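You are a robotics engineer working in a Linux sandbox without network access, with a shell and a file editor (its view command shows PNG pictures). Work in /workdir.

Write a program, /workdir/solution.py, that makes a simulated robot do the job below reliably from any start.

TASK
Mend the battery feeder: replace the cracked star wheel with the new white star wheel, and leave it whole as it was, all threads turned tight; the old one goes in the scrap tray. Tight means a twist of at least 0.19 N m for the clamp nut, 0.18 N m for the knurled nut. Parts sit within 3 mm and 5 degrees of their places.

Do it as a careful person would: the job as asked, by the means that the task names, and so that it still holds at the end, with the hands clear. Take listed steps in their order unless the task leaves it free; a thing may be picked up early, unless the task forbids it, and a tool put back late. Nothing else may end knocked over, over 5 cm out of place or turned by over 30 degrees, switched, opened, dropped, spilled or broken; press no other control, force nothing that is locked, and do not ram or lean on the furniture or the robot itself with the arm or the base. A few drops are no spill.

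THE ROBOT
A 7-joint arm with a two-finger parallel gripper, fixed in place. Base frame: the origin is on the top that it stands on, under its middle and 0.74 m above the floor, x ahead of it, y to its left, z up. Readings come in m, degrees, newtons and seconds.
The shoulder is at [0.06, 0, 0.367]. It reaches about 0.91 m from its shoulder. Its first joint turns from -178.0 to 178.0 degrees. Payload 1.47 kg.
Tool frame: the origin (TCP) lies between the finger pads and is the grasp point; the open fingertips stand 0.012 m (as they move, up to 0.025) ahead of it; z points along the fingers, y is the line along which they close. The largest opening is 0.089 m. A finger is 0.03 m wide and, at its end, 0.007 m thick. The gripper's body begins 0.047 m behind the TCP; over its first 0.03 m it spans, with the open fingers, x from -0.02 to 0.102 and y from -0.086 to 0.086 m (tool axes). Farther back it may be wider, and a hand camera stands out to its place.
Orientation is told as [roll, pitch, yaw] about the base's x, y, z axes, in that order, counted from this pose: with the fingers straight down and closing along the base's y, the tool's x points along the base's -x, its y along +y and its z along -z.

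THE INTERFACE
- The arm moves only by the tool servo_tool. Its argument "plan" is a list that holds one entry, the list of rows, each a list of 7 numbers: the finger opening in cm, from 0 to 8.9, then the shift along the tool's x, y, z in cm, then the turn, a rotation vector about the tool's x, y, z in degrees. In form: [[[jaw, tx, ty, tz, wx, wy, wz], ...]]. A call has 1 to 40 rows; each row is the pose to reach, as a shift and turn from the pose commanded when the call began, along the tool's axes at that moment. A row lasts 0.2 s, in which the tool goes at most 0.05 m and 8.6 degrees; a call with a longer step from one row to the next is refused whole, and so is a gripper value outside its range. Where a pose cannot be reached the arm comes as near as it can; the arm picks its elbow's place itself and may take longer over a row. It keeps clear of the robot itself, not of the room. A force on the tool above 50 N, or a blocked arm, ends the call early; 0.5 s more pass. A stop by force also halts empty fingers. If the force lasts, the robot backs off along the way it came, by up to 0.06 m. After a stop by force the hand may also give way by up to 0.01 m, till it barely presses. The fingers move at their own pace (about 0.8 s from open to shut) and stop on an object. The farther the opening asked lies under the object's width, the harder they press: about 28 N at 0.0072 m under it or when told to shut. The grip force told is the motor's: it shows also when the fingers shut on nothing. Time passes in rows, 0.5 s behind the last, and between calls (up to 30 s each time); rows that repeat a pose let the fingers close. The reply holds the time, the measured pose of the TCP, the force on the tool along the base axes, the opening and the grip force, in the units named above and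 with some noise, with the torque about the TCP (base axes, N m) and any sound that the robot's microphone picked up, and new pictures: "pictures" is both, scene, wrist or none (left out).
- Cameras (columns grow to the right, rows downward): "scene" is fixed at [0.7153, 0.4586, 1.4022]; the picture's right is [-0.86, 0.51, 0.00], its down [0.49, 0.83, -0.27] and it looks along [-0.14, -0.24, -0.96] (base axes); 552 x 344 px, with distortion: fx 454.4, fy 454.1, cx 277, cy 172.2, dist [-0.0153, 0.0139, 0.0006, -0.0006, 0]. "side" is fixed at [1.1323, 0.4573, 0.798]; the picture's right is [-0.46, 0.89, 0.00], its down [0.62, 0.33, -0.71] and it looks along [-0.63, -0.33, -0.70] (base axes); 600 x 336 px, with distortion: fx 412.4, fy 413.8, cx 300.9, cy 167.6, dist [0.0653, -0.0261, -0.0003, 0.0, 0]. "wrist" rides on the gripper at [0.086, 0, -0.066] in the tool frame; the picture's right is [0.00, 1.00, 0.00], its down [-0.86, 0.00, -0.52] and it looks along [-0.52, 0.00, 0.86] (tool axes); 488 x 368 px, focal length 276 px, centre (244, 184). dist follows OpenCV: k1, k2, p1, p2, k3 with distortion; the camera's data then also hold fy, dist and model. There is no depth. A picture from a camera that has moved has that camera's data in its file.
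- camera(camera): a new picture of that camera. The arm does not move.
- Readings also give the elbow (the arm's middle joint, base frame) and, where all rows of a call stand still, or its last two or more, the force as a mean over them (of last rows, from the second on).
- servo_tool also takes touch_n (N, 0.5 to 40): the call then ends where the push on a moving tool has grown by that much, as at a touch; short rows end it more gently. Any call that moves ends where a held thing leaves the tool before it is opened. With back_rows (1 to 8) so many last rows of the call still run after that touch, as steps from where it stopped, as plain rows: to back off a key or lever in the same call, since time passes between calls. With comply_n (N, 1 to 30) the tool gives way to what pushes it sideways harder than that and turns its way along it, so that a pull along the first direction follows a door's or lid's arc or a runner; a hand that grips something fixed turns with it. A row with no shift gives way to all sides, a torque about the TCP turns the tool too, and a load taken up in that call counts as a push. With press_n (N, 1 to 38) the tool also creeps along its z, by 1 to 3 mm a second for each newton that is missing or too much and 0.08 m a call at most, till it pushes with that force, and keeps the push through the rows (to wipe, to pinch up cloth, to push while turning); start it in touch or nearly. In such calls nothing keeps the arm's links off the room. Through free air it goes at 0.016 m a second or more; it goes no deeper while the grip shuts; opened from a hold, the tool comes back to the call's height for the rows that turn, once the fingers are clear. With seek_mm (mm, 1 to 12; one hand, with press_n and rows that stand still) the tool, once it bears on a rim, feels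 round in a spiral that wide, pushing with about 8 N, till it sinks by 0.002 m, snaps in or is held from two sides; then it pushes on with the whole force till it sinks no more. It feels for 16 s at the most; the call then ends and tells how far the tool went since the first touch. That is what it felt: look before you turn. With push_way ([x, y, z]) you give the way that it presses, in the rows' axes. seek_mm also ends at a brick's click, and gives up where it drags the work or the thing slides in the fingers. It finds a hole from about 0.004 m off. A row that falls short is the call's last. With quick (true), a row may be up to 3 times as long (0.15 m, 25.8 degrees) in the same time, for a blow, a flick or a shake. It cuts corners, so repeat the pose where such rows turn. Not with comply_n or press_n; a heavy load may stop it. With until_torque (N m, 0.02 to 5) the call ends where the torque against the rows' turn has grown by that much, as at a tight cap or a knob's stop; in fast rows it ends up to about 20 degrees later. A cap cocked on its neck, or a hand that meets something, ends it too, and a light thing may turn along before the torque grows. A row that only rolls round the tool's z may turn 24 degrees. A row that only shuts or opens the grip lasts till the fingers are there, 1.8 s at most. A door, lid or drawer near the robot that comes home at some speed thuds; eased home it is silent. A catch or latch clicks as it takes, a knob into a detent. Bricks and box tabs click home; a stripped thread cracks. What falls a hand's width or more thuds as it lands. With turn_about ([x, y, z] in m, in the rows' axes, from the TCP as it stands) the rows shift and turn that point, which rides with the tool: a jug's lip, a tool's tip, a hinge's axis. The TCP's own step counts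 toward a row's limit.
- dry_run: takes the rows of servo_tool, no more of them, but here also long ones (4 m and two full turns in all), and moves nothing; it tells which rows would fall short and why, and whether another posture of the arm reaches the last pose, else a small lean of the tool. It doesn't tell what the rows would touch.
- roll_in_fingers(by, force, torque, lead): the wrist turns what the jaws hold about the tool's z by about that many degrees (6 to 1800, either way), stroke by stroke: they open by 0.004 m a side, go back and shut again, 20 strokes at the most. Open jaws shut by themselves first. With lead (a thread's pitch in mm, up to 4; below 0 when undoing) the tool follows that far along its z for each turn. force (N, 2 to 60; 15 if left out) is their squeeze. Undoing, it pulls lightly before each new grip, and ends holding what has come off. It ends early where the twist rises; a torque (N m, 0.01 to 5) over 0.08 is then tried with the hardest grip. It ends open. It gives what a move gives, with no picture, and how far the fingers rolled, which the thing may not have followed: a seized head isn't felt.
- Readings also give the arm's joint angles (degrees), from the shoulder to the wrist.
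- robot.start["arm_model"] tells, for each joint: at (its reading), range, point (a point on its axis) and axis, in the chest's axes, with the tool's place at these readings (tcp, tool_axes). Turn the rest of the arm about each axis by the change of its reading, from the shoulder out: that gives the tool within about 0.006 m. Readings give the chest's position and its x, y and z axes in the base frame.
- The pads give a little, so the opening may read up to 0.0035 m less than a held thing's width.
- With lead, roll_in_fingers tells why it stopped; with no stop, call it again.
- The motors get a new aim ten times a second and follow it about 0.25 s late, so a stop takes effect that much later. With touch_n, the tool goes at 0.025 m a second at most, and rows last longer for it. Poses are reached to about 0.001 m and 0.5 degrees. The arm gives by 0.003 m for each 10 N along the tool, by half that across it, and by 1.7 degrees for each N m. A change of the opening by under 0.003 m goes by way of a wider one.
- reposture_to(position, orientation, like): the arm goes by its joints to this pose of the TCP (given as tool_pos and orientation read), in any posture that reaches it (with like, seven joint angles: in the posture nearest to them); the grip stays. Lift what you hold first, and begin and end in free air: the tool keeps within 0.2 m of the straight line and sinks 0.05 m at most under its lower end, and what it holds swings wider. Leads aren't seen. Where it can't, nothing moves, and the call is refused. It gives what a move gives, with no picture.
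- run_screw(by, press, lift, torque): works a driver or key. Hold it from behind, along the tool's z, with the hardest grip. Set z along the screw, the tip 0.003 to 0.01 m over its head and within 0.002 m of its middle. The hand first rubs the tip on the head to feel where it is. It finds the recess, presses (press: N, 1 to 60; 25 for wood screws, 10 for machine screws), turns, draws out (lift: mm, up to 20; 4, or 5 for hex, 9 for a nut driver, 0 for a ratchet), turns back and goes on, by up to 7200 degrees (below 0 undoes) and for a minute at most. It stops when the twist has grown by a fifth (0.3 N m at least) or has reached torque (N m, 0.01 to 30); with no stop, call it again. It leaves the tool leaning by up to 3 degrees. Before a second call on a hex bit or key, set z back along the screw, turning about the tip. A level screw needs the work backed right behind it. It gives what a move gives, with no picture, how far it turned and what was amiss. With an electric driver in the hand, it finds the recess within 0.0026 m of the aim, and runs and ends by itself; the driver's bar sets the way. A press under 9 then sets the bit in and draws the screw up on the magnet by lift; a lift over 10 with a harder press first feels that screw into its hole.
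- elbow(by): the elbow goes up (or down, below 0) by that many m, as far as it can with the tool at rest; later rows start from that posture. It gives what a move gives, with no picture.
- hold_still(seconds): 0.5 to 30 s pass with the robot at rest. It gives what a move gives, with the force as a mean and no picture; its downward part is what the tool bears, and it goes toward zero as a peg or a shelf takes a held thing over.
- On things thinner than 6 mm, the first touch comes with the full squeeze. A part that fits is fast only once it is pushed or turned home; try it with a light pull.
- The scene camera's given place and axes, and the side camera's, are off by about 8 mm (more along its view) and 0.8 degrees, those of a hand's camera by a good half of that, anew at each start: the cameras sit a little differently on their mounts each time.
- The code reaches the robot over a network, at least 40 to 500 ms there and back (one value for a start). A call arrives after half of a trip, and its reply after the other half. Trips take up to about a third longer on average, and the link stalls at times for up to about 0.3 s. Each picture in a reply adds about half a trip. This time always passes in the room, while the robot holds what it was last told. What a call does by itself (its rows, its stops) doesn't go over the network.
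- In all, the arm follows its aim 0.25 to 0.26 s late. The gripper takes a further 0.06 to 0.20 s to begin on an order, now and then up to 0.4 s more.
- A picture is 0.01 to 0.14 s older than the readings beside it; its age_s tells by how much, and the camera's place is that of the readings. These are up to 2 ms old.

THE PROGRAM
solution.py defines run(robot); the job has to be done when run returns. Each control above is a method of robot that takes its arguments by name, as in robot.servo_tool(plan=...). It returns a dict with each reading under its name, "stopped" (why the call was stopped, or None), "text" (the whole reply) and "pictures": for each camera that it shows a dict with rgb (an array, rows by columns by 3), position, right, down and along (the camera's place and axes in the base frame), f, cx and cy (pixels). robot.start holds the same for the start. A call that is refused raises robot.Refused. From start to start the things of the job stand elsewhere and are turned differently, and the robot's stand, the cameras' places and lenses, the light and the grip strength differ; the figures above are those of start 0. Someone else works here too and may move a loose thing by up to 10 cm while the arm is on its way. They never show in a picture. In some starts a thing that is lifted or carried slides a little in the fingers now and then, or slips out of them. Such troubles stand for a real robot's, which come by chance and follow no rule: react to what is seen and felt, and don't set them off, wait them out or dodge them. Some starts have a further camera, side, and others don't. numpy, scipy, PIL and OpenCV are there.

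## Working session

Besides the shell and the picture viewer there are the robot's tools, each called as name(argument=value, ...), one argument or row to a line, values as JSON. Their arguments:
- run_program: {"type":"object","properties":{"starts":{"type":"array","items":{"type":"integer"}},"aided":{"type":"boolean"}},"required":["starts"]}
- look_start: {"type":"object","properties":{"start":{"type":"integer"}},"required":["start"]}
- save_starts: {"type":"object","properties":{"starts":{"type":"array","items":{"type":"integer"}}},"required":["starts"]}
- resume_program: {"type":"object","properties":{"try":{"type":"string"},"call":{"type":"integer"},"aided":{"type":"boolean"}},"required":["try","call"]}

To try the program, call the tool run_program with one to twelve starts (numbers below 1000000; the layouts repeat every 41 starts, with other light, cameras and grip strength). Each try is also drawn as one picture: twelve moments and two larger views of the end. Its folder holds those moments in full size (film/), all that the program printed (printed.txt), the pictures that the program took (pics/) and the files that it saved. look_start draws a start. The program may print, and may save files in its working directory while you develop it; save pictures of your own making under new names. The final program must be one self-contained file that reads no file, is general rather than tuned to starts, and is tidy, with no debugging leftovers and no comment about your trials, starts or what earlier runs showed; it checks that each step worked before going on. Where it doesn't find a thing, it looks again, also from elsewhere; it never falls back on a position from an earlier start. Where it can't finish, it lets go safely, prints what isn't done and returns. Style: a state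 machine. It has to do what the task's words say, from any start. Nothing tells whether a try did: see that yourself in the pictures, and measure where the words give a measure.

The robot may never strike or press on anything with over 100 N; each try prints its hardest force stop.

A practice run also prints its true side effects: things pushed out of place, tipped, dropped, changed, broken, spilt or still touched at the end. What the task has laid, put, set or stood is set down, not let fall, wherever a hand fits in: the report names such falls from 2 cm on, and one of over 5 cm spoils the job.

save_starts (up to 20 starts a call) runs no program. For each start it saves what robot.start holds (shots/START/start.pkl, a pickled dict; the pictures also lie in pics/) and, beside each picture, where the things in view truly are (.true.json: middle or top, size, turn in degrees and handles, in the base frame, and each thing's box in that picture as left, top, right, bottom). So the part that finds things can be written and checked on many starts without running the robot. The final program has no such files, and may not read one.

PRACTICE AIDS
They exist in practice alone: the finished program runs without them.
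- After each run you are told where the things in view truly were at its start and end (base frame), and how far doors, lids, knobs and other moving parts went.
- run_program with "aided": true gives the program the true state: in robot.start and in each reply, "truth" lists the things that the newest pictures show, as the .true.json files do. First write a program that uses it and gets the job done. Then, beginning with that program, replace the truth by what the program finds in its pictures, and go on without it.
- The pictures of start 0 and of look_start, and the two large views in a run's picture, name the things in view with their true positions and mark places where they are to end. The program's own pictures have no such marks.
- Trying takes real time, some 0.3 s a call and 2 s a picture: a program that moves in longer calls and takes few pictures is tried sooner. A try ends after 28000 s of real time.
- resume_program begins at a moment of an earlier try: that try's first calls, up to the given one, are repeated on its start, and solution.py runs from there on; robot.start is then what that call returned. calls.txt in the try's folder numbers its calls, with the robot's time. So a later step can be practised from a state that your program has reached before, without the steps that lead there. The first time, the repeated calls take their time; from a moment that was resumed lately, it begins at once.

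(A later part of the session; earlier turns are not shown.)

```bash
cd /workdir; cat dev/src/d_arm.py dev/src/b_parts.py
```

```text
# ---------------------------------------------------------------- the arm

class Trouble(Exception):
    """A step did not work out."""


class Arm:
    """Moves the tool. Every move starts from the measured pose, so errors do not add up."""

    def __init__(self, robot):
        self.robot, self.reading = robot, robot.start
        self.jaw = WIDEST
        self.mount = None

    @property
    def tool(self):
        turn = Rotation.from_euler("xyz", self.reading["orientation"], degrees=True)
        return pose(self.reading["tool_pos"], turn.as_rotvec(degrees=True)) @ DOWN

    @property
    def joints(self):
        return np.array(self.reading["joint angles"])

    @property
    def width(self):
        return self.reading["width"]

    @property
    def twist(self):
        return self.reading["wrist_torque"][2]

    @property
    def stopped(self):
        return self.reading["stopped"]

    def send(self, steps, **options):
        """Run rows of shift (m) and turn along the tool's axes."""
        rows = [[100 * self.jaw, *(100 * np.asarray(step[:3])), *step[3:]] for step in steps]
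        self.reading = self.robot.servo_tool(plan=[np.array(rows, float).tolist()], **options)

    def move(self, goal, step=0.04, **options):
        """Go straight to a nearby pose, by rows of this length."""
        change = inverse(self.tool) @ goal
        whole = np.r_[change[:3, 3], turn_of(change)]
        count = min(39, int(max(np.linalg.norm(whole[:3]) / step, np.linalg.norm(whole[3:]) / 8)) + 1)
        self.send([whole * k / count for k in range(1, count + 1)] + [whole], **options)

    def follow(self, path):
        """Go along a path of poses at a gentle pace."""
        changes = [inverse(self.tool) @ tool for tool in [self.tool] + path]
        steps = np.diff([np.r_[change[:3, 3], turn_of(change)] for change in changes], axis=0)
        times = np.cumsum(np.maximum(np.linalg.norm(steps[:, :3], axis=1) / 0.02,
                                     np.linalg.norm(steps[:, 3:], axis=1) / 6))
        ticks = np.linspace(0, times[-1], min(39, int(times[-1]) + 1) + 1)[1:]
        rows = np.transpose([np.interp(ticks, np.r_[0, times], np.r_[0, np.cumsum(step)]) for step in steps.T])
        self.send([*rows, rows[-1]])

    def swing(self, goal, like=None, halvings=2):
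        """Go by the joints to a pose, which also brings the elbow back up; if refused, go in stages."""
        like = posture(goal) if like is None else like
        turn = Rotation.from_matrix((goal @ DOWN)[:3, :3]).as_euler("xyz", degrees=True)
        try:
            self.reading = self.robot.reposture_to(position=goal[:3, 3].tolist(), orientation=turn.tolist(),
                                                   like=like.tolist())
        except self.robot.Refused:
            if not halvings:
                raise
            halfway = (self.joints + like) / 2
            self.swing(arm_frames(halfway)[1], halfway, halvings - 1)
            if not self.stopped:
                self.swing(goal, like, halvings - 1)

    def raise_elbow(self):
        """Bring the elbow back up if rolling the tool has swung it aside."""
        if abs(self.joints[2]) > 35:
            with suppress(self.robot.Refused):
                self.reading = self.robot.elbow(by=0.2)

    def roll(self, angle, advance=0.0, wait=0, rate=23.5, **options):
        """Turn about the tool's axis while advancing along it, after some rows at rest."""
        count = int(abs(angle) / rate) + 1
        self.send([np.zeros(6)] * wait + [np.array([0, 0, advance, 0, 0, angle]) * k / count
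                                          for k in range(1, count + 1)], **options)

    def rest(self, rows=2, **options):
        self.send([np.zeros(6)] * rows, **options)

    def set_jaw(self, opening):
        self.jaw = opening
        self.rest(1)

    def look(self):
        """A picture from the hand camera, with the arm at rest."""
        self.rest(pictures="wrist")
        view = View(self.reading["pictures"]["wrist"], self.tool, self.width)
        if self.mount is not None:
            view.set_mount(self.mount)
        return view


# ---------------------------------------------------------------- the feeder and its parts

class Thing:
    """A loose thing. Its frame lies at the middle of its foot.

    colour: bounds on its lightness, redness and blueness as against the table's;
    period: the turn after which it fits the same again (0 if it is round).
    """

    def __init__(self, name, shape, colour, period):
        self.name, self.shape, self.colour, self.period = name, shape, np.array(colour), period
        self.radius = float(np.linalg.norm(shape[0].outline, axis=1).max())

    def yaws(self):
        """Enough turns to try when looking for its outline."""
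        period = 45 if self.shape is WHEEL_SHAPE else self.period or 1
        return np.arange(0, period, np.clip(np.degrees(3 * MM / self.radius), 2.5, 6))


class Part(Thing):
    """A part of the feeder. Sizes are given in mm.

    seat: its place (x, z) on the feeder; span: its width between the fingers; tips: how far
    over its foot the fingertips go; pitch: the pitch of its thread, if it has one.
    """

    def __init__(self, name, shape, colour, period, seat, span, tips, pitch=0.0):
        super().__init__(name, shape, colour, period)
        self.span, self.tips, self.pitch = span * MM, tips * MM, pitch * MM
        self.seat = upright(seat[0] * MM, 0, seat[1] * MM)
        self.stud_top = (135 if seat[1] > 100 else 98) * MM
        self.opening = self.span + 14 * MM
        self.hull = np.array([(*point, z) for solid in shape if not solid.hole
                              for point in solid.points[::3] for z in (solid.foot, solid.top)])
        self.middle = self.hull[:, 2].max() / 2 * UP
        self.small = self.radius < 0.05
        self.tilts = (8,) if shape is BAR_SHAPE else (0, 12, -12, 22, -22, 32, 42)    # of the hand that grips it

    def attitudes(self):
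        """The ways in which it may lie after a fall, as poses with its middle at the origin."""
        most = 180 if self.pitch else 90 if self.small else 30
        spins = self.yaws()[::4 if self.pitch else 2]
        for lean in range(0, most + 1, 15):
            count = max(1, round(16 * np.sin(np.radians(lean))))
            for way, spin in product(np.arange(count) * 360 / count, spins):
                tipped = pose(turn=apply(upright(0, 0, 0, way), (0, lean, 0)))
                yield tipped @ pose(-self.middle, (0, 0, spin))

    def grip(self, yaw, tilt=0.0):
        """The tool's pose in the part's frame when it holds the part."""
        sine, cosine = np.sin(np.radians(tilt)), np.cos(np.radians(tilt))
        z = self.tips + fingertip(self.span) * cosine + 15 * MM * abs(sine)
        return upright(0, 0, 0, yaw) @ hand(10 * MM * sine, 0, z, 0, tilt)

    def pinch(self, point, yaw, tilt, slide=0.0):
        """The tool's pose with its fingertips just past a point, which lies slide off their middle."""
        return hand(*point, yaw, tilt) @ pose((slide, 0, 4 * MM - fingertip(self.span)))


FRAME = [Solid(box(249.4, 149.4), 0, 12.5, step=3), Solid(ring(17, count=24), 12, 20, traced=False),
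         Solid(box(12, 12), 20, 98, traced=False)]
FRAME += [Solid(ring(4.6, count=16), 12.5, 17.4, (x, y)) for x in (-112, 112) for y in (-62, 62)]
FRAME += [Solid(ring(radius, count=16), foot, top, (x, 0), traced=False)
          for x in (-102, 102) for radius, foot, top in ((9, 12, 115), (3, 115, 135))]

WHEEL_SHAPE = [Solid(star(64.9, 62.35, 48, 13.8), 0.3, 7.5), Solid(ring(17.6, count=48), 7.5, 22),
               Solid(box(12.6, 12.6), 0, 22, hole=True, step=1)]
NUT_SHAPE = [Solid(ring(13.95, 18, 0.63, 108), 8, 18.3), Solid(ring(7, count=24), 0, 8, traced=False)]
KNOB_SHAPE = [Solid(ring(18.6, 6, 3.7), 9.2, 21.3), Solid(ring(8, count=24), 0, 9, traced=False)]
DISC_SHAPE = [Solid(ring(21), 0.8, 9.6), Solid(ring(4.8, count=16), 0, 9.8, hole=True)]
SPACER_SHAPE = [Solid(ring(18.8), 1.2, 15.6), Solid(ring(9, count=24), 0, 15.6, hole=True)]
BAR_SHAPE = [Solid(box(235.8, 48), 0.3, 9.5, step=3)]
BAR_SHAPE += [Solid(ring(3.4, count=16), 0, 9.8, (x, 0), hole=True) for x in (-102, 102)]
BAR_BERTH = BAR_SHAPE + [Solid(box(30, 76), 0, 9.5)]    # with room for the fingers

TRAY_FLOOR = 4 * MM
TRAY_BLOCK = [Solid(box(199, 179), 0.5, 35, step=3, plain=True)]
TRAY_SHAPE = [Solid(box(200, 180), 0, 4)]
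TRAY_SHAPE += [Solid(box(*size), 0, 35, at) for side in (-1, 1)
               for size, at in (((200, 3), (0, side * 88.5)), ((3, 180), (side * 98.5, 0)))]

TAN = [(-0.9, 0.7), (-0.1, 0.2), (-0.6, -0.08)]
PALE = [(0.0, 2.0), (-0.25, 0.0), (0.03, 0.4)]
AZURE = [(-2.0, 1.0), (-2.0, -0.25), (0.35, 2.0)]
GOLD = [(-1.5, 1.0), (-0.15, 0.5), (-3.0, -0.35)]
BLACK = [(-4.0, -0.3), (-0.35, 0.1), (-0.1, 0.5)]
STEEL = [(-0.9, 2.0), (-0.35, 0.02), (-0.08, 0.5)]
RED = [(-2.5, 0.3), (0.35, 2.5), (-0.3, 0.6)]

TRAY = Thing("scrap tray", TRAY_SHAPE, RED, 180)
CRACKED = Part("cracked star wheel", WHEEL_SHAPE, TAN, 90, (0, 20), 36, 10)
WHITE = Part("white star wheel", WHEEL_SHAPE, PALE, 90, (0, 20), 36, 10)
SPACER = Part("spacer", SPACER_SHAPE, BLACK, 0, (0, 42), 38, 3)
BLUE = Part("blue star wheel", WHEEL_SHAPE, AZURE, 90, (0, 58), 36, 10)
DISC = Part("clamp disc", DISC_SHAPE, GOLD, 0, (0, 80), 42, 1.8)
KNOB = Part("clamp nut", KNOB_SHAPE, BLACK, 60, (0, 90.5), 36, 5, pitch=1.25)
BAR = Part("guard bar", BAR_SHAPE, GOLD, 180, (0, 115), 48, 1.2)
LEFT_NUT = Part("left knurled nut", NUT_SHAPE, STEEL, 20, (-102, 125), 28, 3.5, pitch=1.0)
RIGHT_NUT = Part("right knurled nut", NUT_SHAPE, STEEL, 20, (102, 125), 28, 3.5, pitch=1.0)

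TAKE_OFF = [RIGHT_NUT, LEFT_NUT, BAR, KNOB, DISC, BLUE, SPACER, CRACKED]
SPOT_ORDER = [BLUE, BAR, KNOB, SPACER, LEFT_NUT, RIGHT_NUT, DISC]
PUT_ON = [WHITE, SPACER, BLUE, DISC, KNOB, BAR, LEFT_NUT, RIGHT_NUT]
WHOLE_FEEDER = FRAME + [mounted(solid, part.seat) for part in TAKE_OFF for solid in part.shape
                        if not solid.hole and part in (BAR, BLUE, CRACKED)]
WHOLE_FEEDER += [Solid(ring(21, count=24), 42, 113, traced=False)]
WHOLE_FEEDER += [Solid(ring(14, count=24), 125, 144, (x, 0), traced=False) for x in (-102, 102)]


# ---------------------------------------------------------------- the robot's build

SHOULDER = np.array([0.06, 0.0, 0.367])
DOWN = np.diag([-1.0, 1.0, -1.0, 1.0])
LINKS = np.array([[0.0525, 0, 0.293], [-0.0775, 0, 0.3425], [-0.076, 0, 0.2468]])    # upper arm to TCP
WIDEST = 0.089
CAMERA = np.array([0.086, 0.0, -0.066])                                              # in the tool's frame
FOREARM = np.array([(x, y, z) for radius, z in ((30, 65), (55, 45), (72, 0), (72, -50), (72, -100), (72, -150))
                    for x, y in ring(radius, count=16)]) * MM                          # from the wrist joint
POLE = np.array([-0.09, 0.17])
PLATE = Solid(box(282, 362), 65, 105, (0, 39))    # the robot's mounting plate, which overhangs the table
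STAND = [PLATE, Solid(ring(55), 0, 280, (60, 0)), Solid(ring(45), 0, 1000, POLE / MM)]


def fingertip(width):
    """How far the fingertips stand ahead of the TCP at this opening."""
    return float(np.sqrt(0.055 ** 2 - (0.035465 - (0.0889 - width) / 2) ** 2) - 0.030039)


def finger_sections(width, side):
    """Corners of a finger's blade and of its links, in the tool's frame."""
    profiles = [[(0, 0), (8, 0), (16, 42), (0, 42)], [(0, 42), (24, 40), (55, 62), (5, 62)]]
    return [np.array([[x * MM, side * (width / 2 + out * MM), fingertip(width) - back * MM]
                      for x in (-15, 15) for out, back in profile]) for profile in profiles]


@cache
def hand_points(width):
    """Points on the underside of the fingers, the gripper's body, the camera and the wrist."""
    tip, half = fingertip(width) / MM, width / 2 / MM
    fingers = [(x, side * (half + out), tip - back) for x in (-15, -5, 5, 15) for side in (-1, 1)
               for out, back in ((1, 0), (8, 0), (13, 20), (24, 38), (34, 50), (44, 62))]
    body = [(x, y, -47) for x in range(-20, 41, 10) for y in range(-60, 61, 10)]
    camera = [(x, y, -47) for x in range(42, 103, 10) for y in range(-24, 25, 12)]
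    wrist = [(x, y, -z) for z in (100, 150, 200) for x, y in ring(60, count=24)]
    return np.array(fingers + body + camera + wrist) * MM


def hand(x, y, z, yaw, tilt=0.0):
    """The tool pointing down, its camera opposite to yaw; tilt raises the camera's side."""
    return upright(x, y, z, yaw) @ DOWN @ pose(turn=(0, tilt, 0))


def pressing(point, heading, lean, yaw):
    """The tool with its shut fingertips on a point, leaning toward a heading."""
    tool = upright(0, 0, 0, heading) @ pose(turn=(0, lean, 0)) @ hand(0, 0, 0, yaw)
    tips = apply(tool, np.c_[box(30 * MM, 14 * MM), np.full(4, fingertip(0))])
    return shifted(tool, point - tips[tips[:, 2] < tips[:, 2].min() + MM].mean(0))


def hand_yaw(tool):
    return bearing(tool[:3, 1]) - 90


def azimuth(place):
    return bearing(np.asarray(place)[:2] - SHOULDER[:2])


def wrist_angle(tool):
    """About what the last joint reads with the tool at this pose."""
    return wrap(azimuth(tool[:3, 3]) - hand_yaw(tool) - 180)


def hand_at(x, y, z, wrist):
    return hand(x, y, z, azimuth((x, y)) - 180 - wrist)


def polar(reach, swing):
    """The level place at this distance and bearing from the shoulder."""
    return apply(upright(*SHOULDER[:2], 0, swing), (reach, 0, 0))[:2]


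def arm_frames(joints):
    """The poses of the forearm's end and of the tool at these joint angles."""
    frames = [pose(SHOULDER)]
    for link, axes, angles in zip(LINKS, ("ZYZ", "Y", "ZY"), (joints[:3], joints[3], joints[4:6])):
        turn = Rotation.from_euler(axes, angles, degrees=True).as_rotvec(degrees=True)
        frames.append(frames[-1] @ pose(turn=turn) @ pose(link))
    return frames[2], frames[3] @ upright(0, 0, 0, joints[6] + 180)


def sweep(start, end):
    """The poses of forearm and tool while the joints turn evenly from some angles to others."""
    return [arm_frames(joints) for joints in np.linspace(start, end, 30)]


def posture(tool):
    """The joint angles that come nearest to this pose with the elbow straight up."""
    upper, fore = np.linalg.norm(LINKS[:2], axis=1)
    slants = np.arctan2(LINKS[:2, 0], LINKS[:2, 2])
    along = tool[:3, 2]
    flange = tool[:3, 3] - LINKS[2, 2] * along - SHOULDER
    hinge = np.array([-flange[1], flange[0], 0])
    for _ in range(4):
        offset = np.cross(hinge, along)
        offset /= np.linalg.norm(offset)
        wrist = flange - LINKS[2, 0] * offset
        level, span = np.hypot(*wrist[:2]), np.linalg.norm(wrist)
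        bend = np.arccos(np.clip((span ** 2 - upper ** 2 - fore ** 2) / (2 * upper * fore), -1, 1))
        lift = np.arctan2(level, wrist[2]) - np.arctan2(fore * np.sin(bend), upper + fore * np.cos(bend))
        pitch = lift + bend - slants[1]
        normal = np.array([-wrist[1], wrist[0], 0]) / level
        forearm = np.r_[np.sin(pitch) * wrist[:2] / level, np.cos(pitch)]
        hinge = np.cross(forearm, along)
        hinge = np.copysign(1, hinge @ normal) * hinge + 0.04 * normal
        hinge /= np.linalg.norm(hinge)

    def angle(start, end, axis):
        return np.arctan2(np.cross(start, end) @ axis, start @ end)

    return np.degrees([np.arctan2(wrist[1], wrist[0]), lift - slants[0], 0, pitch - lift + slants[0],
                       angle(normal, hinge, forearm), angle(forearm, along, hinge),
                       angle(-offset, tool[:3, 0], along)])
```

run_program(
  starts=[3,4,7,13,20,21,30,31],
  aided=true,
)

```text
start 3: the program ran to its end; ended at 426 s after 214 calls; force stops 0; side effects: none; picture: runs/039_start3/film.png
truly, at the start (base frame, m): star wheel middle [0.246, -0.054, 0.011], turned -72.0 degrees; star wheel middle [0.516, -0.191, 0.069], turned 135.0 degrees; clamp disc middle [0.516, -0.191, 0.085], turned 135.0 degrees; guard bar middle [0.516, -0.191, 0.12], turned 135.0 degrees; knurled nut middle [0.588, -0.263, 0.134], turned 135.0 degrees; knurled nut middle [0.444, -0.119, 0.134], turned 135.0 degrees; cracked star wheel middle [0.516, -0.191, 0.031], turned 135.0 degrees; scrap tray top [0.665, -0.452, 0.004], turned 135.0 degrees; leaflet middle [0.308, -0.45, 0.133], turned 131.0 degrees
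truly, at the end (base frame, m): star wheel middle [0.246, -0.054, 0.011], turned -72.0 degrees; star wheel middle [0.516, -0.191, 0.069], turned 135.0 degrees; clamp disc middle [0.516, -0.191, 0.085], turned 135.0 degrees; guard bar middle [0.449, -0.246, 0.024], turned 136.0 degrees; clamp nut middle [0.516, -0.191, 0.102], turned 135.0 degrees; knurled nut middle [0.469, -0.412, 0.01], turned -102.0 degrees; knurled nut middle [0.279, -0.158, 0.01], turned -72.0 degrees; cracked star wheel middle [0.516, -0.191, 0.031], turned 135.0 degrees; scrap tray top [0.665, -0.452, 0.004], turned 135.0 degrees; scrap tray middle [0.665, -0.452, 0.018], turned 135.0 degrees; leaflet middle [0.308, -0.45, 0.133], turned 131.0 degrees
|guaO74@113 169z1l0 |guaO58@160 guard bar is not to be seen. DRAG hand has no room to get at guard bar. DRAG hand has no room to get at guard bar. DRAG hand has no room to get at guard bar. DRAG hand has no room to get at guard bar. DRAG hand has no room to get at guard bar. DRAG hand has no room to get at guard bar. DRAG hand has no room to get at guard bar. Not done: cracked star wheel is not in scrap

start 4: the program ran to its end; ended at 475 s after 219 calls; force stops 0; side effects: none; picture: runs/039_start4/film.png
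truly, at the start (base frame, m): star wheel middle [0.22, 0.245, 0.011], turned 56.0 degrees; star wheel middle [0.261, 0.516, 0.069], turned -135.0 degrees; clamp disc middle [0.261, 0.516, 0.085], turned -135.0 degrees; guard bar middle [0.261, 0.516, 0.12], turned -135.0 degrees; knurled nut middle [0.334, 0.588, 0.134], turned -135.0 degrees; knurled nut middle [0.189, 0.444, 0.134], turned -135.0 degrees; cracked star wheel middle [0.261, 0.516, 0.031], turned -135.0 degrees; scrap tray top [0.523, 0.665, 0.004], turned -135.0 degrees
truly, at the end (base frame, m): star wheel middle [0.22, 0.245, 0.011], turned 56.0 degrees; star wheel middle [0.261, 0.516, 0.069], turned -135.0 degrees; clamp disc middle [0.261, 0.517, 0.085], turned -136.0 degrees; guard bar middle [0.357, 0.424, 0.005], turned -146.0 degrees; clamp nut middle [0.261, 0.516, 0.102], turned -135.0 degrees; knurled nut middle [0.515, 0.475, 0.01], turned -9.0 degrees; knurled nut middle [0.331, 0.277, 0.01], turned -16.0 degrees; cracked star wheel middle [0.261, 0.516, 0.031], turned -135.0 degrees; scrap tray top [0.523, 0.665, 0.004], turned -135.0 degrees; leaflet middle [0.544, 0.288, 0.133], turned -136.0 degrees; scrap tray middle [0.523, 0.665, 0.018], turned -135.0 degrees
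|guaO88@112 119z0l0 DRAG 147z0l0 |guaI73@144 162z0l0 |guaI19@166 159z1l1 |guaI18@187 155z0l0 |guaI55@209 133z0l0

start 7: the program ran to its end; ended at 712 s after 333 calls; force stops 0; side effects: none; picture: runs/039_start7/film.png
truly, at the start (base frame, m): star wheel middle [0.376, 0.077, 0.011], turned -128.0 degrees; star wheel middle [0.55, 0.23, 0.069], turned 180.0 degrees; clamp disc middle [0.55, 0.23, 0.085], turned 180.0 degrees; guard bar middle [0.55, 0.23, 0.12], turned 180.0 degrees; knurled nut middle [0.652, 0.23, 0.134], turned 180.0 degrees; knurled nut middle [0.448, 0.23, 0.134], turned 180.0 degrees; cracked star wheel middle [0.55, 0.23, 0.031], turned 180.0 degrees; scrap tray top [0.84, 0.15, 0.004], turned 180.0 degrees; leaflet middle [0.556, -0.147, 0.133], turned 179.0 degrees
truly, at the end (base frame, m): star wheel middle [0.376, 0.077, 0.011], turned -128.0 degrees; star wheel middle [0.55, 0.23, 0.069], turned 180.0 degrees; clamp disc middle [0.55, 0.23, 0.085], turned 180.0 degrees; guard bar middle [0.594, 0.092, 0.005], turned 179.0 degrees; clamp nut middle [0.55, 0.23, 0.102], turned 180.0 degrees; knurled nut middle [0.719, 0.012, 0.01], turned -54.0 degrees; knurled nut middle [0.459, -0.027, 0.01], turned -53.0 degrees; cracked star wheel middle [0.55, 0.23, 0.031], turned 180.0 degrees; scrap tray top [0.842, 0.15, 0.004], turned 179.0 degrees; leaflet middle [0.556, -0.147, 0.133], turned 179.0 degrees; scrap tray middle [0.842, 0.15, 0.018], turned 179.0 degrees
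|guaO81@115 159z1l0 |guaO17@160 -0z115l0 |guaO33@196 47z66l1 |guaI35@238 27z59l39 |guaO54@306 113z8l19

start 13: the program ran to its end; ended at 561 s after 255 calls; force stops 0; side effects: none; picture: runs/039_start13/film.png
truly, at the start (base frame, m): star wheel middle [0.076, 0.319, 0.011], turned -130.0 degrees; star wheel middle [0.191, 0.516, 0.069], turned -135.0 degrees; clamp disc middle [0.191, 0.516, 0.085], turned -135.0 degrees; guard bar middle [0.191, 0.516, 0.12], turned -135.0 degrees; knurled nut middle [0.263, 0.588, 0.134], turned -135.0 degrees; knurled nut middle [0.119, 0.444, 0.134], turned -135.0 degrees; cracked star wheel middle [0.191, 0.516, 0.031], turned -135.0 degrees; scrap tray top [0.452, 0.665, 0.004], turned -135.0 degrees; leaflet middle [0.441, 0.262, 0.133], turned -136.0 degrees
truly, at the end (base frame, m): star wheel middle [0.076, 0.319, 0.011], turned -130.0 degrees; star wheel middle [0.191, 0.516, 0.069], turned -135.0 degrees; clamp disc middle [0.191, 0.517, 0.085], turned -135.0 degrees; guard bar middle [0.316, 0.403, 0.005], turned -114.0 degrees; clamp nut middle [0.191, 0.516, 0.102], turned -135.0 degrees; knurled nut middle [0.401, 0.417, 0.01], turned -7.0 degrees; knurled nut middle [0.318, 0.295, 0.01], turned -30.0 degrees; cracked star wheel middle [0.191, 0.516, 0.031], turned -135.0 degrees; scrap tray top [0.452, 0.665, 0.004], turned -135.0 degrees; leaflet middle [0.441, 0.262, 0.133], turned -136.0 degrees; scrap tray middle [0.452, 0.665, 0.018], turned -135.0 degrees
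|guaO19@114 145z0l0 |guaI38@137 101z1l3 DRAG 127z1l1 |guaI91@170 110z0l0 DRAG 138z0l0 |guaI35@201 52z65l1 |guaI17@239 169z0l0

start 20: the program ran to its end; ended at 567 s after 282 calls; force stops 0; side effects: none; picture: runs/039_start20/film.png
truly, at the start (base frame, m): star wheel middle [0.213, 0.062, 0.011], turned -14.0 degrees; star wheel middle [0.45, 0.13, 0.069], turned 180.0 degrees; clamp disc middle [0.45, 0.13, 0.085], turned 180.0 degrees; guard bar middle [0.45, 0.13, 0.12], turned 180.0 degrees; knurled nut middle [0.552, 0.13, 0.134], turned 180.0 degrees; knurled nut middle [0.348, 0.13, 0.134], turned 180.0 degrees; cracked star wheel middle [0.45, 0.13, 0.031], turned 180.0 degrees; scrap tray top [0.74, 0.05, 0.004], turned 180.0 degrees
truly, at the end (base frame, m): star wheel middle [0.213, 0.062, 0.011], turned -14.0 degrees; star wheel middle [0.45, 0.13, 0.069], turned 180.0 degrees; clamp disc middle [0.45, 0.13, 0.085], turned 179.0 degrees; guard bar middle [0.519, 0.001, 0.005], turned -164.0 degrees; clamp nut middle [0.45, 0.13, 0.102], turned 180.0 degrees; knurled nut middle [0.559, -0.032, 0.012], turned 61.0 degrees; knurled nut middle [0.277, 0.154, 0.01], turned 6.0 degrees; cracked star wheel middle [0.45, 0.13, 0.031], turned 180.0 degrees; scrap tray top [0.749, 0.05, 0.004], turned -178.0 degrees; leaflet middle [0.45, -0.216, 0.133], turned -178.0 degrees; scrap tray middle [0.749, 0.05, 0.018], turned -178.0 degrees
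121z6l54 |guaO18@112 106z0l0 DRAG 126z0l0 |guaO37@169 115z8l7 |guaI60@210 59z65l2 |guaI74@251 151z0l0 |guaI18@274 129z1l1

start 21: the program crashed; ended at 346 s after 167 calls; force stops 0; side effects: none; picture: runs/039_start21/film.png
truly, at the start (base frame, m): star wheel middle [0.274, 0.022, 0.011], turned -134.0 degrees; star wheel middle [0.55, 0.13, 0.069], turned 180.0 degrees; clamp disc middle [0.55, 0.13, 0.085], turned 180.0 degrees; guard bar middle [0.55, 0.13, 0.12], turned 180.0 degrees; clamp nut middle [0.55, 0.13, 0.102], turned 180.0 degrees; knurled nut middle [0.652, 0.13, 0.134], turned 180.0 degrees; knurled nut middle [0.448, 0.13, 0.134], turned 180.0 degrees; cracked star wheel middle [0.55, 0.13, 0.031], turned 180.0 degrees; scrap tray top [0.84, 0.05, 0.004], turned 180.0 degrees; leaflet middle [0.609, -0.156, 0.133], turned 179.0 degrees
truly, at the end (base frame, m): star wheel middle [0.274, 0.022, 0.011], turned -134.0 degrees; star wheel middle [0.55, 0.13, 0.069], turned 180.0 degrees; clamp disc middle [0.55, 0.13, 0.085], turned 180.0 degrees; guard bar middle [0.545, -0.06, 0.022], turned 179.0 degrees; clamp nut middle [0.55, 0.13, 0.102], turned 180.0 degrees; knurled nut middle [0.728, 0.19, 0.01], turned -46.0 degrees; knurled nut middle [0.314, -0.099, 0.01], turned 18.0 degrees; cracked star wheel middle [0.55, 0.13, 0.031], turned 180.0 degrees; scrap tray top [0.84, 0.05, 0.004], turned 180.0 degrees; leaflet middle [0.609, -0.157, 0.133], turned 179.0 degrees; scrap tray middle [0.84, 0.05, 0.018], turned 180.0 degrees
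|guaO72@112 guard bar is not to be seen. DRAG
Traceback (most recent call last):
  File "solution.py", line 2186, in run
    try: _run2(robot)
         ~~~~~^^^^^^^
  File "solution.py", line 2107, in run
    try: _run(_Recorder(robot))
         ~~~~^^^^^^^^^^^^^^^^^^
  File "solution.py", line 2044, in run
    Job(robot).run()
    ~~~~~~~~~~~~~~^^
  File "solution.py", line 1228, in run
    state = getattr(self, state.name.lower())()
  File "solution.py", line 2101, in g
    return f(self)
  File "solution.py", line 1720, in search
    thing = next(iter(self.lost - self.put_off))
StopIteration

start 30: the program ran to its end; ended at 650 s after 297 calls; force stops 0; side effects: none; picture: runs/039_start30/film.png
truly, at the start (base frame, m): star wheel middle [0.309, 0.021, 0.011], turned -27.0 degrees; star wheel middle [0.516, -0.12, 0.069], turned 135.0 degrees; clamp disc middle [0.516, -0.12, 0.085], turned 135.0 degrees; guard bar middle [0.516, -0.12, 0.12], turned 135.0 degrees; knurled nut middle [0.588, -0.192, 0.134], turned 135.0 degrees; knurled nut middle [0.444, -0.048, 0.134], turned 135.0 degrees; cracked star wheel middle [0.516, -0.12, 0.031], turned 135.0 degrees; scrap tray top [0.665, -0.382, 0.004], turned 135.0 degrees; leaflet middle [0.27, -0.373, 0.133], turned 132.0 degrees
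truly, at the end (base frame, m): star wheel middle [0.309, 0.021, 0.011], turned -27.0 degrees; star wheel middle [0.516, -0.12, 0.069], turned 132.0 degrees; clamp disc middle [0.516, -0.12, 0.085], turned 133.0 degrees; guard bar middle [0.479, -0.262, 0.005], turned 146.0 degrees; clamp nut middle [0.516, -0.12, 0.102], turned 135.0 degrees; knurled nut middle [0.369, -0.319, 0.012], turned -117.0 degrees; knurled nut middle [0.294, -0.197, 0.01], turned -93.0 degrees; cracked star wheel middle [0.516, -0.12, 0.031], turned 135.0 degrees; scrap tray top [0.669, -0.387, 0.004], turned 137.0 degrees; leaflet middle [0.27, -0.373, 0.133], turned 132.0 degrees; scrap tray middle [0.669, -0.387, 0.018], turned 137.0 degrees
|guaO61@109 60z65l2 |guaI64@147 113z8l18 |guaO90@210 133z-0l0 DRAG 140z0l0 |guaO82@266 186z0l0 |guaI18@289 126z0l0

start 31: the program ran to its end; ended at 758 s after 312 calls; force stops 0; side effects: none; picture: runs/039_start31/film.png
truly, at the start (base frame, m): star wheel middle [0.082, 0.356, 0.011], turned -124.0 degrees; star wheel middle [0.261, 0.516, 0.069], turned -135.0 degrees; clamp disc middle [0.261, 0.516, 0.085], turned -135.0 degrees; guard bar middle [0.261, 0.516, 0.12], turned -135.0 degrees; clamp nut middle [0.261, 0.516, 0.102], turned -135.0 degrees; knurled nut middle [0.334, 0.588, 0.134], turned -135.0 degrees; knurled nut middle [0.189, 0.444, 0.134], turned -135.0 degrees; cracked star wheel middle [0.261, 0.516, 0.031], turned -135.0 degrees; scrap tray top [0.523, 0.665, 0.004], turned -135.0 degrees
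truly, at the end (base frame, m): star wheel middle [0.082, 0.356, 0.011], turned -124.0 degrees; star wheel middle [0.261, 0.516, 0.069], turned -135.0 degrees; clamp disc middle [0.261, 0.516, 0.085], turned -135.0 degrees; guard bar middle [0.347, 0.427, 0.005], turned -139.0 degrees; clamp nut middle [0.261, 0.516, 0.102], turned -135.0 degrees; knurled nut middle [0.492, 0.476, 0.01], turned -10.0 degrees; knurled nut middle [0.242, 0.251, 0.01], turned -2.0 degrees; cracked star wheel middle [0.261, 0.516, 0.031], turned -135.0 degrees; scrap tray top [0.523, 0.665, 0.004], turned -135.0 degrees; leaflet middle [0.475, 0.235, 0.133], turned -130.0 degrees; scrap tray middle [0.523, 0.665, 0.018], turned -135.0 degrees
|guaO17@114 102z1l1 DRAG 130z1l1 DRAG 138z1l1 |guaI74@157 124z1l1 DRAG 145z1l0 |guaO38@216 154z1l1 |guaO39@259 178z0l1 |guaO39@302 124z1l1
```

```bash
cd /workdir; ls runs/039_start3 runs/039_start3/film | head -40; cat dev/mont.py; cat dev/tr.sh; sh dev/tr.sh 039_start3 155 215 | head -80
```

```text
runs/039_start3:
calls.txt
film
film.png
log.pkl
pics
printed.txt
solution.py
states.pkl
trace.txt

runs/039_start3/film:
00_0s.png
01_25s.png
02_46s.png
03_74s.png
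04_102s.png
05_123s.png
06_162s.png
07_189s.png
08_238s.png
09_311s.png
10_368s.png
11_426s.png
import sys,cv2,numpy as np
def mont(files,out,cols=2,scale=2.0):
    ims=[cv2.imread(f) if isinstance(f,str) else f for f in files]
    ims=[cv2.resize(i,None,fx=scale,fy=scale,interpolation=cv2.INTER_CUBIC) for i in ims]
    h=max(i.shape[0] for i in ims);w=max(i.shape[1] for i in ims)
    rows=(len(ims)+cols-1)//cols
    M=np.zeros((rows*h,cols*w,3),np.uint8)
    for k,i in enumerate(ims): M[k//cols*h:k//cols*h+i.shape[0],k%cols*w:k%cols*w+i.shape[1]]=i
    cv2.imwrite(out,M)
if __name__=='__main__':
    mont(sys.argv[4:],sys.argv[1],int(sys.argv[2]),float(sys.argv[3]))
# tr.sh RUN from to : condensed trace
awk -v a=$2 -v b=$3 '{n=substr($1,2)+0; if (n>=a && n<=b) print}' runs/$1/trace.txt | grep -v '  held\|  feeder_in\|  feel_down\|resists_pull\|None feeder frame\|PRINT dropped\|has left the\|RECOVER\|  sound\|  seated' | sed 's/ [0-9]*s\]/]/; s/knurled //; s/star wheel//; s/ near \[[^]]*\]//; s/\.[0-9]\([],]\)/\1/g' | cut -c1-150
[157] PUT_DOWN guard bar table
[160] DROPPED guard bar at [5, 58, 156]
[162] SEARCH guard bar table
[202] PRINT Trouble: the guard bar is not to be seen.
[203] PICK_UP guard bar seat
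[203] DRAG guard bar table
[203] PRINT Trouble: the hand has no room to get at the guard bar.
[204] PICK_UP guard bar seat
[204] DRAG guard bar table
[204] PRINT Trouble: the hand has no room to get at the guard bar.
[205] PICK_UP guard bar seat
[205] DRAG guard bar table
[205] PRINT Trouble: the hand has no room to get at the guard bar.
[206] PICK_UP guard bar seat
[206] DRAG guard bar table
[206] PRINT Trouble: the hand has no room to get at the guard bar.
[207] PICK_UP guard bar seat
[207] DRAG guard bar table
[207] PRINT Trouble: the hand has no room to get at the guard bar.
[208] PICK_UP guard bar seat
[208] DRAG guard bar table
[208] PRINT Trouble: the hand has no room to get at the guard bar.
[209] PICK_UP guard bar seat
[209] DRAG guard bar table
[209] PRINT Trouble: the hand has no room to get at the guard bar.
[212] GIVE_UP guard bar table
[214] PRINT Not done: the cracked  is not in the scrap tray; the white star wheel is not in place; the guard bar is not in place; the left nut is not 
```

View /workdir/runs/039_start21/film.png

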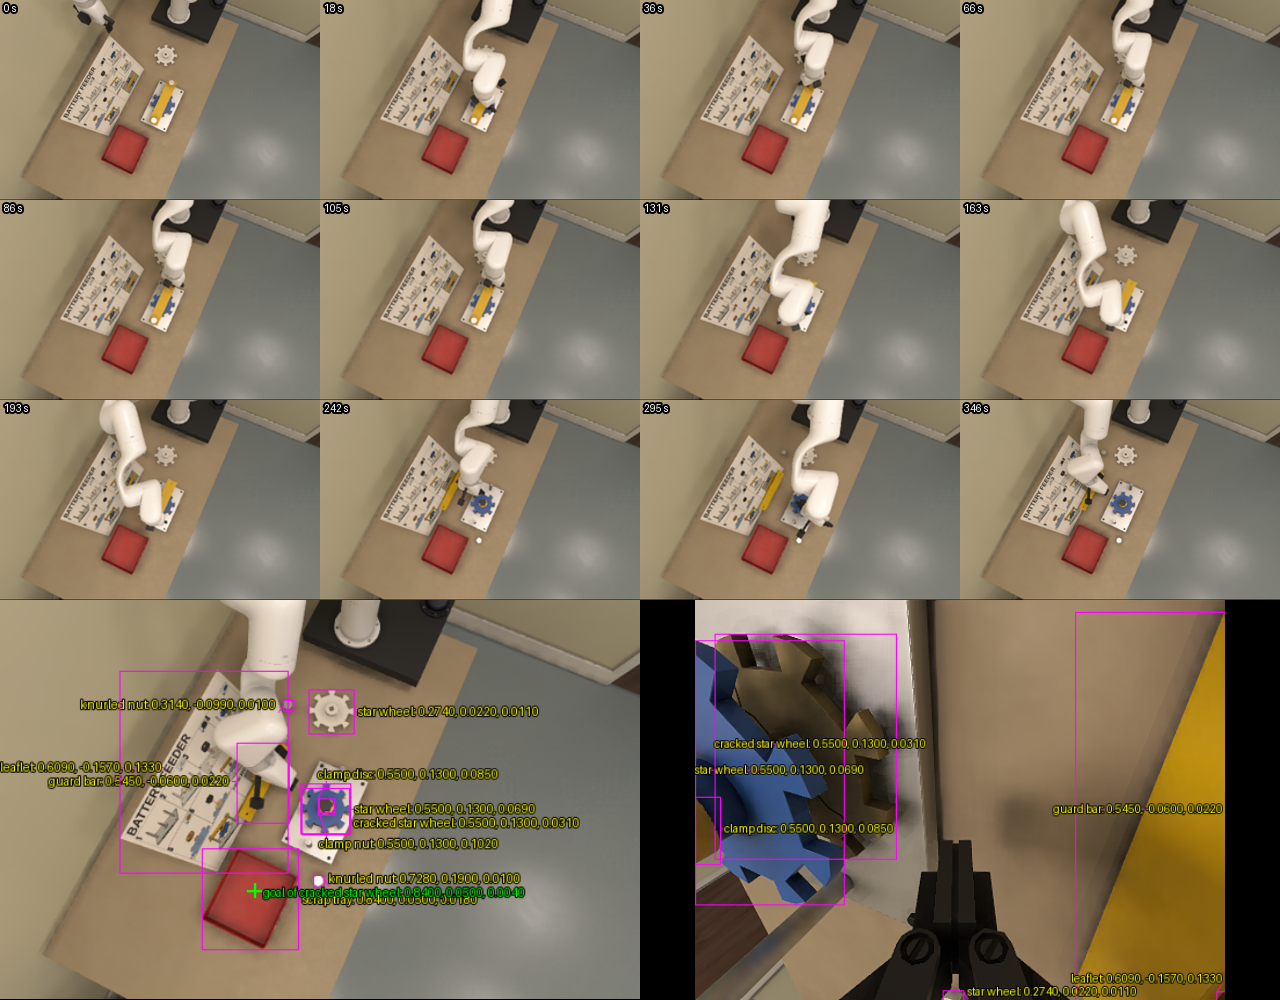

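```bash
cd /workdir; cat dev/mkresume.py dev/src/z_debug.py dev/build.sh dev/final.sh dev/ed.py; grep -n "def likeness" -A42 dev/src/c_vision.py
```

```text
# mkresume.py RUN call [stop] : a practice build that goes on from the state recorded at that call
import sys,pickle,base64,subprocess; sys.path.insert(0,'/workdir/dev')
run,call=sys.argv[1],int(sys.argv[2]); S=[]
try:
    with open(f'/workdir/runs/{run}/states.pkl','rb') as f:
        while True: S.append(pickle.load(f))
except EOFError: pass
s=[s for s in S if s['call']==call][-1 if len(sys.argv)<4 else 0]; print(s['state'],s['part'],s['lost'])
subprocess.run(['sh','/workdir/dev/build.sh'],check=True,cwd='/workdir')
open('/workdir/solution.py','a').write(f'''
import base64
def _resume(self): _N[0] = {call}; return _restore(self, _pickle.loads(base64.b64decode({base64.b64encode(pickle.dumps(s))!r})))
Job.survey = _resume
''')


# ---- development recorder
import pickle as _pickle, traceback as _tb, builtins as _b
_T = open('trace.txt', 'w')
_N = [0, 0.0]; _S = ['']; _TW = []
def _t(*a):
    _b.print(f'[{_N[0]} {_N[1]:.0f}s]', *a, file=_T); _T.flush()
def print(*a):
    _t('PRINT', *a)
    if 'dropped' not in a[0] and ('left the fingers' not in a[0] or 'DROP_MOST' not in globals()): _b.print(f'[{_N[0]}]', a[0][:110])
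def _fmt(P):
    return None if P is None else f"{np.round(P[:3,3]*1000,1).tolist()} y{yaw_of(P):.1f} l{lean_of(P):.1f}"
class _Recorder:
    def __init__(s, robot):
        s._r = robot; s.start = robot.start; s.Refused = robot.Refused; s._f = open('log.pkl', 'wb'); s._put('start', {}, robot.start)
    def _put(s, name, kw, r):
        r = dict(r); _N[1] = r.get('time', _N[1])
        r['pictures'] = {k: {**p, 'rgb': cv2.imencode('.png', np.asarray(p['rgb']))[1]} for k, p in (r.get('pictures') or {}).items()}
        _pickle.dump((name, kw, r), s._f); s._f.flush()
        if _S[0] == 'tighten': _TW.append(r['wrist_torque'][2])
        if 'sound' in r.get('text', '') or 'thud' in r.get('text', ''): _t('  sound:', [l for l in r['text'].split('\n') if 'sound' in l or 'thud' in l])
        if r.get('stopped') and 'changed by as much' not in r['stopped']: _t('  stop:', r['stopped'][:60], r['tool_pos'], r['contact_force'], r['wrist_torque'][2])
    def __getattr__(s, name):
        f = getattr(s._r, name)
        def call(**kw):
            r = f(**kw); _N[0] += 1; s._put(name, kw, r); return r
        return call
def _wrap(cls, name, show):
    f = getattr(cls, name)
    def g(self, *a, **k):
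        r = f(self, *a, **k); _t('  ' + name, show(self, a, r)); return r
    setattr(cls, name, g)
_last = [0]
_fit = fit
def fit(*a, **k):
    r = _fit(*a, **k); _last[0] = max(_last[0], r[1]); return r
def _sup():
    s = _last[0]; _last[0] = 0; return f'sup {s:.2f}'
_wrap(Bench, 'spot', lambda s, a, r: f"{a[1].name} {_fmt(r)} {_sup()}")
_wrap(Bench, 'locate', lambda s, a, r: f"{a[1].name} near {np.round(a[2]*1000).tolist()} {_fmt(r)} feeder frame {_fmt(None if r is None else inverse(s.feeder) @ r)} {_sup()}")
_wrap(Job, 'plan_turn', lambda s, a, r: _fmt(None if r is None else s.bench.places[s.part] @ r))
_wrap(Job, 'plan_drag', lambda s, a, r: f'{_fmt(inverse(s.bench.feeder) @ r[0])} way {np.round(r[1] @ s.bench.feeder[:3,:3] * 1000)}')
_wrap(Bench, 'seated', lambda s, a, r: f"{a[1].name} {_fmt(None if r is None else inverse(s.feeder @ a[1].seat) @ r)} {_sup()}")
_wrap(Bench, 'held', lambda s, a, r: f"{a[1].name} {_fmt(None if r is None else inverse(a[2]) @ r)} in hand {_fmt(r)} {_sup()}")
_wrap(Bench, 'feeder_in', lambda s, a, r: f"{_fmt(inverse(s.feeder) @ r)} {_sup()}")
_wrap(Job, 'feel_down', lambda s, a, r: f"foot {s.foot()*1000:.1f} aim {a[0]*1000:.1f} F {s.arm.reading['contact_force']}")
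_wrap(Job, 'resists_pull', lambda s, a, r: f"{r}")
def _state(name):
    f = getattr(Job, name)
    def g(self):
        if _TW: _t('  twists', _TW, 'grip', self.arm.reading['finger_force']); _TW.clear()
        _S[0] = name
        if name != 'choose': _t(name.upper(), self.part.name if self.part else '', getattr(self, 'target', ''))
        try: _snapshot(self, name)
        except Exception as e: _t('snapshot failed', e)
        return f(self)
    setattr(Job, name, g)
for _s in State:
    if _s is not State.DONE: _state(_s.name.lower())
_run = run
def run(robot):
    try: _run(_Recorder(robot))
    except Exception:
        _t(_tb.format_exc()); raise

_THINGS = {t.name: t for t in TAKE_OFF + [WHITE, TRAY]}
def _snapshot(job, name):
    import zlib
    nm = lambda t: None if t is None else t.name
    b = job.bench
    d = dict(state=name, call=_N[0], part=nm(job.part), target=job.target, in_hand=job.in_hand, stud=job.stud, lost=[t.name for t in job.lost],
             scrapped=job.scrapped, mount=job.arm.mount, jaw=job.arm.jaw)
    if b is not None:
        d.update(feeder=b.feeder, places={t.name: p for t, p in b.places.items()}, spots={t.name: p for t, p in b.spots.items()},
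                 fitted=[t.name for t in b.fitted], tint=b.table_tint, maps=zlib.compress(_pickle.dumps((b.table, b.fixtures))))
    with open('states.pkl', 'ab') as f: _pickle.dump(d, f)


_give_up = Job.give_up
def _gu(self):
    for name in self.robot.start['pictures']: self.robot.camera(camera=name)
    return _give_up(self)
Job.give_up = _gu

def _restore(job, d):
    import zlib
    T = _THINGS
    B = Bench.__new__(Bench); B.feeder = d['feeder']; B.table_tint = d['tint']; B.local = level_grid((0, 0), B.HALF * B.CELL, B.CELL)
    B.places = {T[n]: p for n, p in d['places'].items()}; B.spots = {T[n]: p for n, p in d['spots'].items()}; B.fitted = {T[n] for n in d['fitted']}
    B.snags = []; B.table, B.fixtures = _pickle.loads(zlib.decompress(d['maps']))
    job.bench = B; job.part = T.get(d['part']); job.target = d['target']; job.in_hand = d['in_hand']; job.stud = d['stud']
    job.lost = {T[n] for n in d['lost']}; job.scrapped = d['scrapped']; job.arm.mount = d['mount']; job.arm.jaw = d['jaw']
    return State[d['state'].upper()]
cd /workdir; cat dev/src/[a-g]_*.py dev/src/z_debug.py > solution.py; python3 -m pyflakes solution.py 2>/dev/null; python3 -c "import ast;ast.parse(open('solution.py').read())"
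cd /workdir; cat dev/src/[a-g]_*.py > solution.py; python3 dev/lint.py
def edit(p,pairs):
    p='/workdir/dev/src/'+p
    s=open(p).read()
    for a,b in pairs:
        if isinstance(a,tuple):
            assert s.count(a[0])==1,(s.count(a[0]),a[0])
            i=s.index(a[0]); j=s.index(a[1],i) if a[1] else len(s); s=s[:i]+b+s[j:]
        else:
            assert s.count(a)==1,(s.count(a),a)
            s=s.replace(a,b)
    open(p,'w').write(s)
218:def likeness(view, part, centre, places, classes):
219-    """Yield, for each attitude of the part, how well the view agrees with its middle at each place.
220-
221-    The two classes tell the colour of the part and that of a nut's boss.
222-    """
223-    half = 30
224-    pitch = 1.25 * part.radius * view.focal[0] / np.linalg.norm(view.eye - centre) / half
225-    origin = view.project(centre)
226-    pixels = level_grid(origin, 80 * pitch, pitch)
227-    fields = layers(view.sample(pixels), view.shows(pixels), *classes)
228-    where = ((view.project(places) - origin) / pitch + 80 - half).astype(np.float32)
229-    for attitude in part.attitudes():
230-        frame = shifted(attitude, centre)
231-        trace = Trace(view, part.shape, frame, (), 1)
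232-        kernel = edge_kernel((view.project(apply(frame, trace.points)) - origin) / pitch, trace.normal, half, 4)
233-        cover = np.zeros(kernel.shape[:2], np.uint8)
234-        from_above = apply(inverse(frame), view.eye)[2] > part.shape[0].foot
235-        for solid in part.shape[1::-1] if from_above else part.shape[:2]:
236-            rims = (view.project(apply(frame, solid.corners)) - origin) / pitch + half
237-            cv2.fillConvexPoly(cover, cv2.convexHull(np.round(rims).astype(np.int32)),
238-                               3 if part.pitch and solid is part.shape[1] else 2)
239-        around = (widened(cover, 4) > 0) & (cover == 0)
240-        for layer, weight in ((2, 0.7), (3, 2.0)):
241-            kernel[..., layer] = weight * (cover == layer) / np.count_nonzero(cover)
242-        kernel[around, 2] = -0.5 / max(1, around.sum())
243-        yield cv2.remap(cv2.matchTemplate(fields, kernel, cv2.TM_CCORR), where, None, cv2.INTER_LINEAR)
244-
245-
246-def tint(colours):
247-    """Lightness, redness and blueness, on a scale where the light's own colour only adds."""
248-    red, green, blue = np.moveaxis(np.log(colours + 6), -1, 0)
249-    return np.stack([green, red - green, blue - green], -1)
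250-
251-
252-def yellow(colours):
253-    red, green, blue = np.moveaxis(colours, -1, 0)
254-    return (green - blue > 0.45 * green + 8) & (green > 0.6 * red) & (red > green)
255-
256-
257-def yellow_bar(view):
258-    """The rough pose of the feeder under the biggest yellow bar in a view, or None."""
259-    cell = 4 * MM
260-    grid = level_grid(SHOULDER, 0.9, cell)
```

```bash
cd /workdir; sh dev/tr.sh 039_start21 100 170 | head -30; cat runs/039_start21/trace.txt | sed -n 1,200p | grep -i "locate\|suspect" | head -20;  cat runs/039_start3/trace.txt | grep -i "locate\|suspect" | head -30; sed -n 1,60p dev/evalloc2.py
```

```text
[109] PUT_DOWN guard bar table
[112] DROPPED guard bar at [20, 72, 152]
[114] SEARCH guard bar table
[161] PRINT Trouble: the guard bar is not to be seen.
[162] PICK_UP guard bar seat
[162] DRAG guard bar table
[162]   plan_drag [21, 87, 34] y179.9 l155.0 way [ 0. 30.  0.]
[167] SEARCH guard bar table
[167] Traceback (most recent call last):
[126 268s]   locate guard bar near [530.0, 52.0, 5.0] None feeder frame None sup 0.49
[123 255s]   locate guard bar near [392.0, -307.0, 5.0] [395.2, -308.0, 0.9] y150.5 l0.1 feeder frame [2.8, 169.0, 0.9] y15.5 l0.1 sup 0.89
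[174 356s]   locate guard bar near [460.0, -238.0, 17.0] None feeder frame None sup 0.78
# replay the locate calls of some runs against the truth
import sys; sys.path.insert(0,'/workdir/dev')
from locdata import *
runs=[r for p in sys.argv[2:] for r in rec.runs(p) if os.path.exists(f'/workdir/runs/{r}/log.pkl')][int(sys.argv[1])::2]
for run in runs:
  for s in calls([run],9):
    B,part=s['bench'],s['part']; B.places[part]=upright(*s['c'][:2])
    P=B.locate(s['views'],part,s['c']); t=s['truth']
    if t is None: kind='empty' if P is None else 'FALSE'
    elif P is None: kind='MISS'
    else: kind='good' if np.linalg.norm(apply(P,part.middle)-t['centre'])<0.006 else 'OFF'
    print(kind,s['run'],s['N'],part.name[:10],t and (t['centre'],t['tilt']),None if P is None else (np.round(apply(P,part.middle),3).tolist(),round(lean_of(P))),'was',s['was'][:4],flush=True)
```

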